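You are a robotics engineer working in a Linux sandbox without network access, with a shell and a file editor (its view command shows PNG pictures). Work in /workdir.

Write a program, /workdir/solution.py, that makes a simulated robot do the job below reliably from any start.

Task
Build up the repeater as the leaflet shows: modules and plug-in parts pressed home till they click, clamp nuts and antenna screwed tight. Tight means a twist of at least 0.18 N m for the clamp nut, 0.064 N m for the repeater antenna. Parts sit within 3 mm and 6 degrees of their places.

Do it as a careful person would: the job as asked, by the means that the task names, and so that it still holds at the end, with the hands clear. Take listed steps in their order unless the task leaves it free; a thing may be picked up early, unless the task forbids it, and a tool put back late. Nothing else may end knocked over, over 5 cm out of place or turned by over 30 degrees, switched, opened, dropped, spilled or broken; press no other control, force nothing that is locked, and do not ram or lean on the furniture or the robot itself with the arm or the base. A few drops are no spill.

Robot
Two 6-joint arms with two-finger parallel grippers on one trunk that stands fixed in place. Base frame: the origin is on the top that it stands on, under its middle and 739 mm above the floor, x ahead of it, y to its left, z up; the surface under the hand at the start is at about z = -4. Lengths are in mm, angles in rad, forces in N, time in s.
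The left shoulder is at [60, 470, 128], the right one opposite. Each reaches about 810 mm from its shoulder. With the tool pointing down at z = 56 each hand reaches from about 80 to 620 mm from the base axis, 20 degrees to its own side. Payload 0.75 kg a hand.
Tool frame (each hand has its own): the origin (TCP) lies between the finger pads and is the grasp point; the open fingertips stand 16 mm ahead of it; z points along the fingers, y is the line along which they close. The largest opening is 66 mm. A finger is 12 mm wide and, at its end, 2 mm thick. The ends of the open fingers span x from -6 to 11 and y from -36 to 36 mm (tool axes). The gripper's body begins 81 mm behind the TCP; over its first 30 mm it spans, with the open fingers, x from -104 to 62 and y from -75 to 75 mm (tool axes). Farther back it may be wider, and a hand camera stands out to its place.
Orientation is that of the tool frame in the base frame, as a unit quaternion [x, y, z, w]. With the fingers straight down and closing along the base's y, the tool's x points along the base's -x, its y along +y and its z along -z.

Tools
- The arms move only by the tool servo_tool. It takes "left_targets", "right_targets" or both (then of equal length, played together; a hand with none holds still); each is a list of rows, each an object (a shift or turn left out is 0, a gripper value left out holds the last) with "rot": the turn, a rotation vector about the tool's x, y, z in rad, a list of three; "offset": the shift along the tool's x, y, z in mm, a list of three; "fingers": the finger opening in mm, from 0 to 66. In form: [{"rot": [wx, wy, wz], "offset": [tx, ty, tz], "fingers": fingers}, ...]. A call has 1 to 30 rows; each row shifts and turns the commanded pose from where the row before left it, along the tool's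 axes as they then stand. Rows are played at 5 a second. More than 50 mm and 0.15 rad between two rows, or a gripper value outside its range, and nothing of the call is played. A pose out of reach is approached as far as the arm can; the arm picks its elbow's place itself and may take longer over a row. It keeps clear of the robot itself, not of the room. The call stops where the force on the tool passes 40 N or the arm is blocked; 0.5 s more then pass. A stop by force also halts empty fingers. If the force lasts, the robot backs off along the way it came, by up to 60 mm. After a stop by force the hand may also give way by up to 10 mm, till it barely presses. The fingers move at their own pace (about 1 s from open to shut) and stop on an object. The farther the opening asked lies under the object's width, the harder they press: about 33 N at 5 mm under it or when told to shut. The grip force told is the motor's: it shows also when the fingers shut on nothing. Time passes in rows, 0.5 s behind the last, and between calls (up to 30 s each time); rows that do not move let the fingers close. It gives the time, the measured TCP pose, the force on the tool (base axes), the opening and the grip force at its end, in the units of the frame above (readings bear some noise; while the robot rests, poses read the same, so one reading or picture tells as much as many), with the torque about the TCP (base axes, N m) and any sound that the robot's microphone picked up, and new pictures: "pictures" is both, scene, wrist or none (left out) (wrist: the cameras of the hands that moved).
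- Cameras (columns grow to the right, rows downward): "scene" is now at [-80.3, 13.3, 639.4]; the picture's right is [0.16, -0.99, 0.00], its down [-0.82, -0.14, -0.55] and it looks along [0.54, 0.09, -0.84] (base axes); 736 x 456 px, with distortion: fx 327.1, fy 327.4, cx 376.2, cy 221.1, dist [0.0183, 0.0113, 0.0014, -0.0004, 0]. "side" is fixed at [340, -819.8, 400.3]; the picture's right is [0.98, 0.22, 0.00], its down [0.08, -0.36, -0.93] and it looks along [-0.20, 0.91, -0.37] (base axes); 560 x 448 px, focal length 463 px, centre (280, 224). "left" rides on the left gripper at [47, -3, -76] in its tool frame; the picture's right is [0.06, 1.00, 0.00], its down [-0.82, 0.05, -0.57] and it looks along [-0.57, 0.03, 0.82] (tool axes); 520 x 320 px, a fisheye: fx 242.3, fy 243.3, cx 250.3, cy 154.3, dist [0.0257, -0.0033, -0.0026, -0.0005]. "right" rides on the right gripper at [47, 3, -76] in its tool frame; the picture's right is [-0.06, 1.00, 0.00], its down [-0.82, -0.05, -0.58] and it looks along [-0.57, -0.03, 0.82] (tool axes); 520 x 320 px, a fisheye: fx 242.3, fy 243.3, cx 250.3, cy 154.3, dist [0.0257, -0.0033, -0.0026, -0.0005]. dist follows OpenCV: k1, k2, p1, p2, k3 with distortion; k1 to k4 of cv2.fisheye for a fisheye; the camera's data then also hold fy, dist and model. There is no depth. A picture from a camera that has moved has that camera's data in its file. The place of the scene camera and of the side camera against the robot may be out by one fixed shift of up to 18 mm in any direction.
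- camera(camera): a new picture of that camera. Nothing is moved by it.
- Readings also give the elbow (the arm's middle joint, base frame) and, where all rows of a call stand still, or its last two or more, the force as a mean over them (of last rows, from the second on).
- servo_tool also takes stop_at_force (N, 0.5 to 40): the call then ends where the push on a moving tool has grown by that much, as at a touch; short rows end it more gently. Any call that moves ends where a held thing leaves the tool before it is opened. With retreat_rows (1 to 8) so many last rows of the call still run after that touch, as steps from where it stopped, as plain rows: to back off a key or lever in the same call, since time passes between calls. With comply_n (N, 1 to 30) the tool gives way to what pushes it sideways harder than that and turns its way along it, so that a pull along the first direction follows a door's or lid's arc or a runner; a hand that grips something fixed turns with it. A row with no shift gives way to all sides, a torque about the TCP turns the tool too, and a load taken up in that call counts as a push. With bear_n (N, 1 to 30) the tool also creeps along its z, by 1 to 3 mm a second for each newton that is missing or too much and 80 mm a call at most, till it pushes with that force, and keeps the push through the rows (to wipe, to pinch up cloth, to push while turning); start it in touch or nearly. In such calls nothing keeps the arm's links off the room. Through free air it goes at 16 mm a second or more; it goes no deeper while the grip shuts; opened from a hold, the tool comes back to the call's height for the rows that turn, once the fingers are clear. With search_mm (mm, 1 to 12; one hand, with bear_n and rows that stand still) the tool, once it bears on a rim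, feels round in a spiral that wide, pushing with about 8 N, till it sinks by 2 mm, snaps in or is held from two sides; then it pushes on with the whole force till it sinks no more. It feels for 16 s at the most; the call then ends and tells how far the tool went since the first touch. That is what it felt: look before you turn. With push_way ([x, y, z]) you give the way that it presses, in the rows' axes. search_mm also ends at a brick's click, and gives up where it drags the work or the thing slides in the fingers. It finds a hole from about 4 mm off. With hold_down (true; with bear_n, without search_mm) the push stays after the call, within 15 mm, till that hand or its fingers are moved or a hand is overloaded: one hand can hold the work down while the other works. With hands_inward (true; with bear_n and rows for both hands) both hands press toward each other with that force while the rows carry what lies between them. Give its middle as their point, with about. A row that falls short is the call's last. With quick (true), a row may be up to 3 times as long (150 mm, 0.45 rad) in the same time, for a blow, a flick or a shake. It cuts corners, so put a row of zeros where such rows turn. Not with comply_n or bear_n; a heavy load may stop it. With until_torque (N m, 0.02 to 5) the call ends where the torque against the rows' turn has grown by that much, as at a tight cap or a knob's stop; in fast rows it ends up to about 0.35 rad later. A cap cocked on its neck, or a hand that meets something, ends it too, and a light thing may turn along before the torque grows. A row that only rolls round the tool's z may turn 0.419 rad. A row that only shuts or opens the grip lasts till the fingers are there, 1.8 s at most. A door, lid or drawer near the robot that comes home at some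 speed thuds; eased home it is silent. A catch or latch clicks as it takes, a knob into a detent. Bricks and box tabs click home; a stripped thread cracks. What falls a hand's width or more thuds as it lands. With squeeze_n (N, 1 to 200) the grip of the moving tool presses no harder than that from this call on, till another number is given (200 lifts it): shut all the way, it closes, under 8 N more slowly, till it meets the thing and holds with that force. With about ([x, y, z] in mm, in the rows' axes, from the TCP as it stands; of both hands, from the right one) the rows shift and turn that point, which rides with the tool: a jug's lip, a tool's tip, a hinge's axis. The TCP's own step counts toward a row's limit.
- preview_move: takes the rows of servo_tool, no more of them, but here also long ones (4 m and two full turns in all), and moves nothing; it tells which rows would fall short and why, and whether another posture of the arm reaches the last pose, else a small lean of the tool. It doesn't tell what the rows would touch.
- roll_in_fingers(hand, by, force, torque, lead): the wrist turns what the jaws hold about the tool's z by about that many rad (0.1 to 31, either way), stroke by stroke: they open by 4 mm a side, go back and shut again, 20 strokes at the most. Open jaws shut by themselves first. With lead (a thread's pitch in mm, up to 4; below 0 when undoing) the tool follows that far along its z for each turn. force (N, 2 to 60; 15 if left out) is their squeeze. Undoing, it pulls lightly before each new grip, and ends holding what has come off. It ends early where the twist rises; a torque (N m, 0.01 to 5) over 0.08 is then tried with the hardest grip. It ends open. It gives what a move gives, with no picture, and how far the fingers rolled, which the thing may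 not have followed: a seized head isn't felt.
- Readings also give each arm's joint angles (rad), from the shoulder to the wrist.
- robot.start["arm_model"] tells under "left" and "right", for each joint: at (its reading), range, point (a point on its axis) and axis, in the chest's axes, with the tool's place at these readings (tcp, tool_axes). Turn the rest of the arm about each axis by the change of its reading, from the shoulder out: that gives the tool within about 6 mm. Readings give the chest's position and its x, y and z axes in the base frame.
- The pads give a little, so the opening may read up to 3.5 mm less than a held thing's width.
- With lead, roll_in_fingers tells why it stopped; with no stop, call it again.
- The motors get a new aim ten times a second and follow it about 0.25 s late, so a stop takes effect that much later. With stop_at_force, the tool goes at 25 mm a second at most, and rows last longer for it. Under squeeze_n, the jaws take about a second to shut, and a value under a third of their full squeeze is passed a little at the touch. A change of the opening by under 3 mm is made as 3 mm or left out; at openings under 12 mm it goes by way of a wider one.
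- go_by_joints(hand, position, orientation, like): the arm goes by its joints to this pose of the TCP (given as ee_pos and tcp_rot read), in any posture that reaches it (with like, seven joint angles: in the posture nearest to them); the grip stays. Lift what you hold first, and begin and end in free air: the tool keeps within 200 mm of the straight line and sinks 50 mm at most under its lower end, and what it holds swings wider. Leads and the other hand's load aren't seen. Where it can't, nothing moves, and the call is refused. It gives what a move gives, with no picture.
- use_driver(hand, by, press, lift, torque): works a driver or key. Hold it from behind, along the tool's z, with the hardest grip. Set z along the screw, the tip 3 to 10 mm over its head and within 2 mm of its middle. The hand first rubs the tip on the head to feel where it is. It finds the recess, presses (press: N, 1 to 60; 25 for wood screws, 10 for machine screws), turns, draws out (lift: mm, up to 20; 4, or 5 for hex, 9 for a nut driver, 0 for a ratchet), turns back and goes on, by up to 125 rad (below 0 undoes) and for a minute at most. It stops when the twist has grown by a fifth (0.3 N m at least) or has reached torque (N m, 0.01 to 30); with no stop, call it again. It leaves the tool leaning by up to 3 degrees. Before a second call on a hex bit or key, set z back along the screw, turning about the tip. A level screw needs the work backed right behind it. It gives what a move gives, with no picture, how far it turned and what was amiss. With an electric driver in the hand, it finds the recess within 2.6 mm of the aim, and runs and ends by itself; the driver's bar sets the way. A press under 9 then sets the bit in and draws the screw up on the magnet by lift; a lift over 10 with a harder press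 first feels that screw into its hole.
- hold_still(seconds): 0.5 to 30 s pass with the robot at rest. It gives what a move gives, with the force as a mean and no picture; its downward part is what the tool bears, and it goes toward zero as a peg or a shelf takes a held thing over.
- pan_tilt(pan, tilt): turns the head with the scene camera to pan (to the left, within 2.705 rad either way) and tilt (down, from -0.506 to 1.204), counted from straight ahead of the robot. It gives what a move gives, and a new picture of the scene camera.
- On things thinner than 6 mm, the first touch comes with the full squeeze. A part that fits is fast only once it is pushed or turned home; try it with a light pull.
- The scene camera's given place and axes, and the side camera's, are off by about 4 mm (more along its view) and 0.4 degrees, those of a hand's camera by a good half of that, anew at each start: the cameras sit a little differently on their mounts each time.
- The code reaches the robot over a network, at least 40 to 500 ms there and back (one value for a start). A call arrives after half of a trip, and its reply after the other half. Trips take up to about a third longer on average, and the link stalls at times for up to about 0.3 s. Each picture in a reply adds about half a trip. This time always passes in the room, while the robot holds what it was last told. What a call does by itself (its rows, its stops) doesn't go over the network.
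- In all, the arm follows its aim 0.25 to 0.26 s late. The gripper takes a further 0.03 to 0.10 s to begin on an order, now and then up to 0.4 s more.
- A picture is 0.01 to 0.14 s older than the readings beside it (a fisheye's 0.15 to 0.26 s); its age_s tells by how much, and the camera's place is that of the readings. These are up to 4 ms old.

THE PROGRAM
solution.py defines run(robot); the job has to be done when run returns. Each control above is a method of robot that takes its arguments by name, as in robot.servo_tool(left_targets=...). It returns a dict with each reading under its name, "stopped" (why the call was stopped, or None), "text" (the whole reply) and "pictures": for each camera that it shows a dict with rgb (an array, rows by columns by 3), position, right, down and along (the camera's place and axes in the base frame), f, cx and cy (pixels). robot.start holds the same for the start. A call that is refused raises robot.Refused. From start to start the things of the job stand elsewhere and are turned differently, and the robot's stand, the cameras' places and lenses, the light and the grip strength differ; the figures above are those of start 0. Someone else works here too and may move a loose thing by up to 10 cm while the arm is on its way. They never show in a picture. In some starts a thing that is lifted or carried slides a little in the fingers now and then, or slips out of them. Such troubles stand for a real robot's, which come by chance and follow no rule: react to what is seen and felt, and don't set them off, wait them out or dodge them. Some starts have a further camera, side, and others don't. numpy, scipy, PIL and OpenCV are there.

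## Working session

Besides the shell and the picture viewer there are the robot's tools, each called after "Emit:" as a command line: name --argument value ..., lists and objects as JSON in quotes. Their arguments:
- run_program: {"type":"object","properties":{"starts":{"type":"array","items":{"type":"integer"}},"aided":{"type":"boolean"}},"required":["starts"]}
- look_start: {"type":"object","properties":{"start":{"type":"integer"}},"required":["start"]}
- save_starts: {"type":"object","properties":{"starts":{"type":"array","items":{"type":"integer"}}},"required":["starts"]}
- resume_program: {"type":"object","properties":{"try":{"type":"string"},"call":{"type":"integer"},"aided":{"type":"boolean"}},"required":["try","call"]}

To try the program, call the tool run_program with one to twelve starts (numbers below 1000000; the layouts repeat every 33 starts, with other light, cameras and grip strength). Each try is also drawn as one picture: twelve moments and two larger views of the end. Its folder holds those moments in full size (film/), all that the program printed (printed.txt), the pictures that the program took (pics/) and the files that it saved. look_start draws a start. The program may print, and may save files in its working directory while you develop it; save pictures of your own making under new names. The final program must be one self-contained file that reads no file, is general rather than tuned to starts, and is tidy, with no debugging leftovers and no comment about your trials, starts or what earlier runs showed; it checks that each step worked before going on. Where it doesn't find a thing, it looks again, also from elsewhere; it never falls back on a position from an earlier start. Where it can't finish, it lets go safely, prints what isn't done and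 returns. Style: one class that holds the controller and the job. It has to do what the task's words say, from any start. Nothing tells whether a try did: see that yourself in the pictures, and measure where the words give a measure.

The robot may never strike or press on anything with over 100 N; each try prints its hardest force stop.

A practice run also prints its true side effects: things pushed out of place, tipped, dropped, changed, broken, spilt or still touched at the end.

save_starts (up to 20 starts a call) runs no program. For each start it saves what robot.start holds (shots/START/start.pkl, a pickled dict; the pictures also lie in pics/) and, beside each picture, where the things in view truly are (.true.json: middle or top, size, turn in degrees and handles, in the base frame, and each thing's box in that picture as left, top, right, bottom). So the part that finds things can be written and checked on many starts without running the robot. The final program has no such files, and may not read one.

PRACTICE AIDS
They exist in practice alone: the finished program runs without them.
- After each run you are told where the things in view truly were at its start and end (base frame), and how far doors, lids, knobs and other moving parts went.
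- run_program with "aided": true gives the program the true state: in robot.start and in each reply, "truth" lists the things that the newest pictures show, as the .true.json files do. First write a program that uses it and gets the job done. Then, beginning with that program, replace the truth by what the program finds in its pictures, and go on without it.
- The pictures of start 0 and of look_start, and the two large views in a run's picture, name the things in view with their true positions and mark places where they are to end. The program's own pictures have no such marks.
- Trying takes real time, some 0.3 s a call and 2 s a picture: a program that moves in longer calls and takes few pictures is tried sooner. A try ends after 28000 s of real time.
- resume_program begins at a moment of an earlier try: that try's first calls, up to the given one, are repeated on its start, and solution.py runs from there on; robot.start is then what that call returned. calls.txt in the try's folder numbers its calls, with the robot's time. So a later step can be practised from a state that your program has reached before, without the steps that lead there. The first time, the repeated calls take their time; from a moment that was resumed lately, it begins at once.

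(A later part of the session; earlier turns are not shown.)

View /workdir/v/a.png

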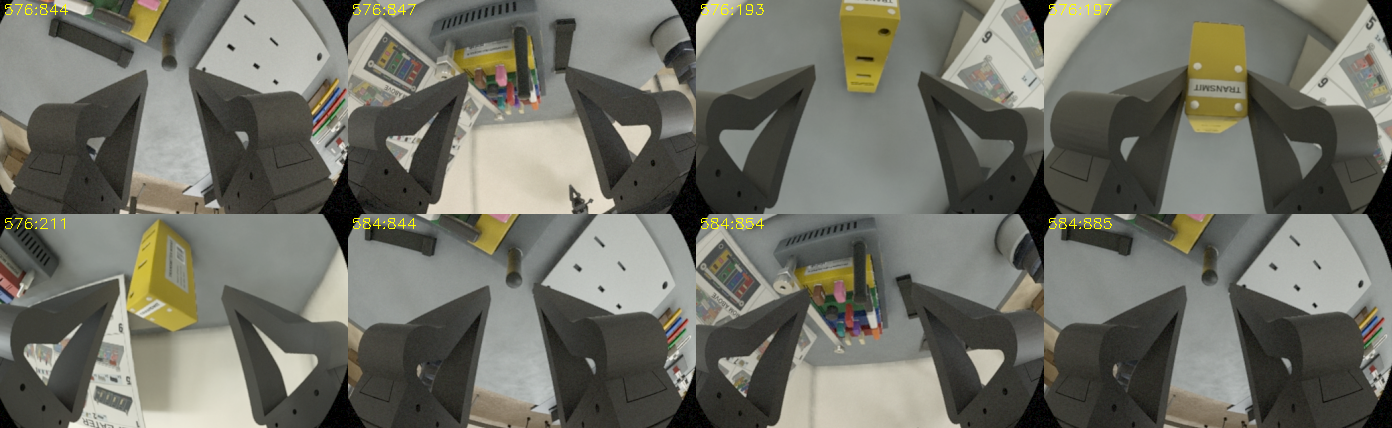

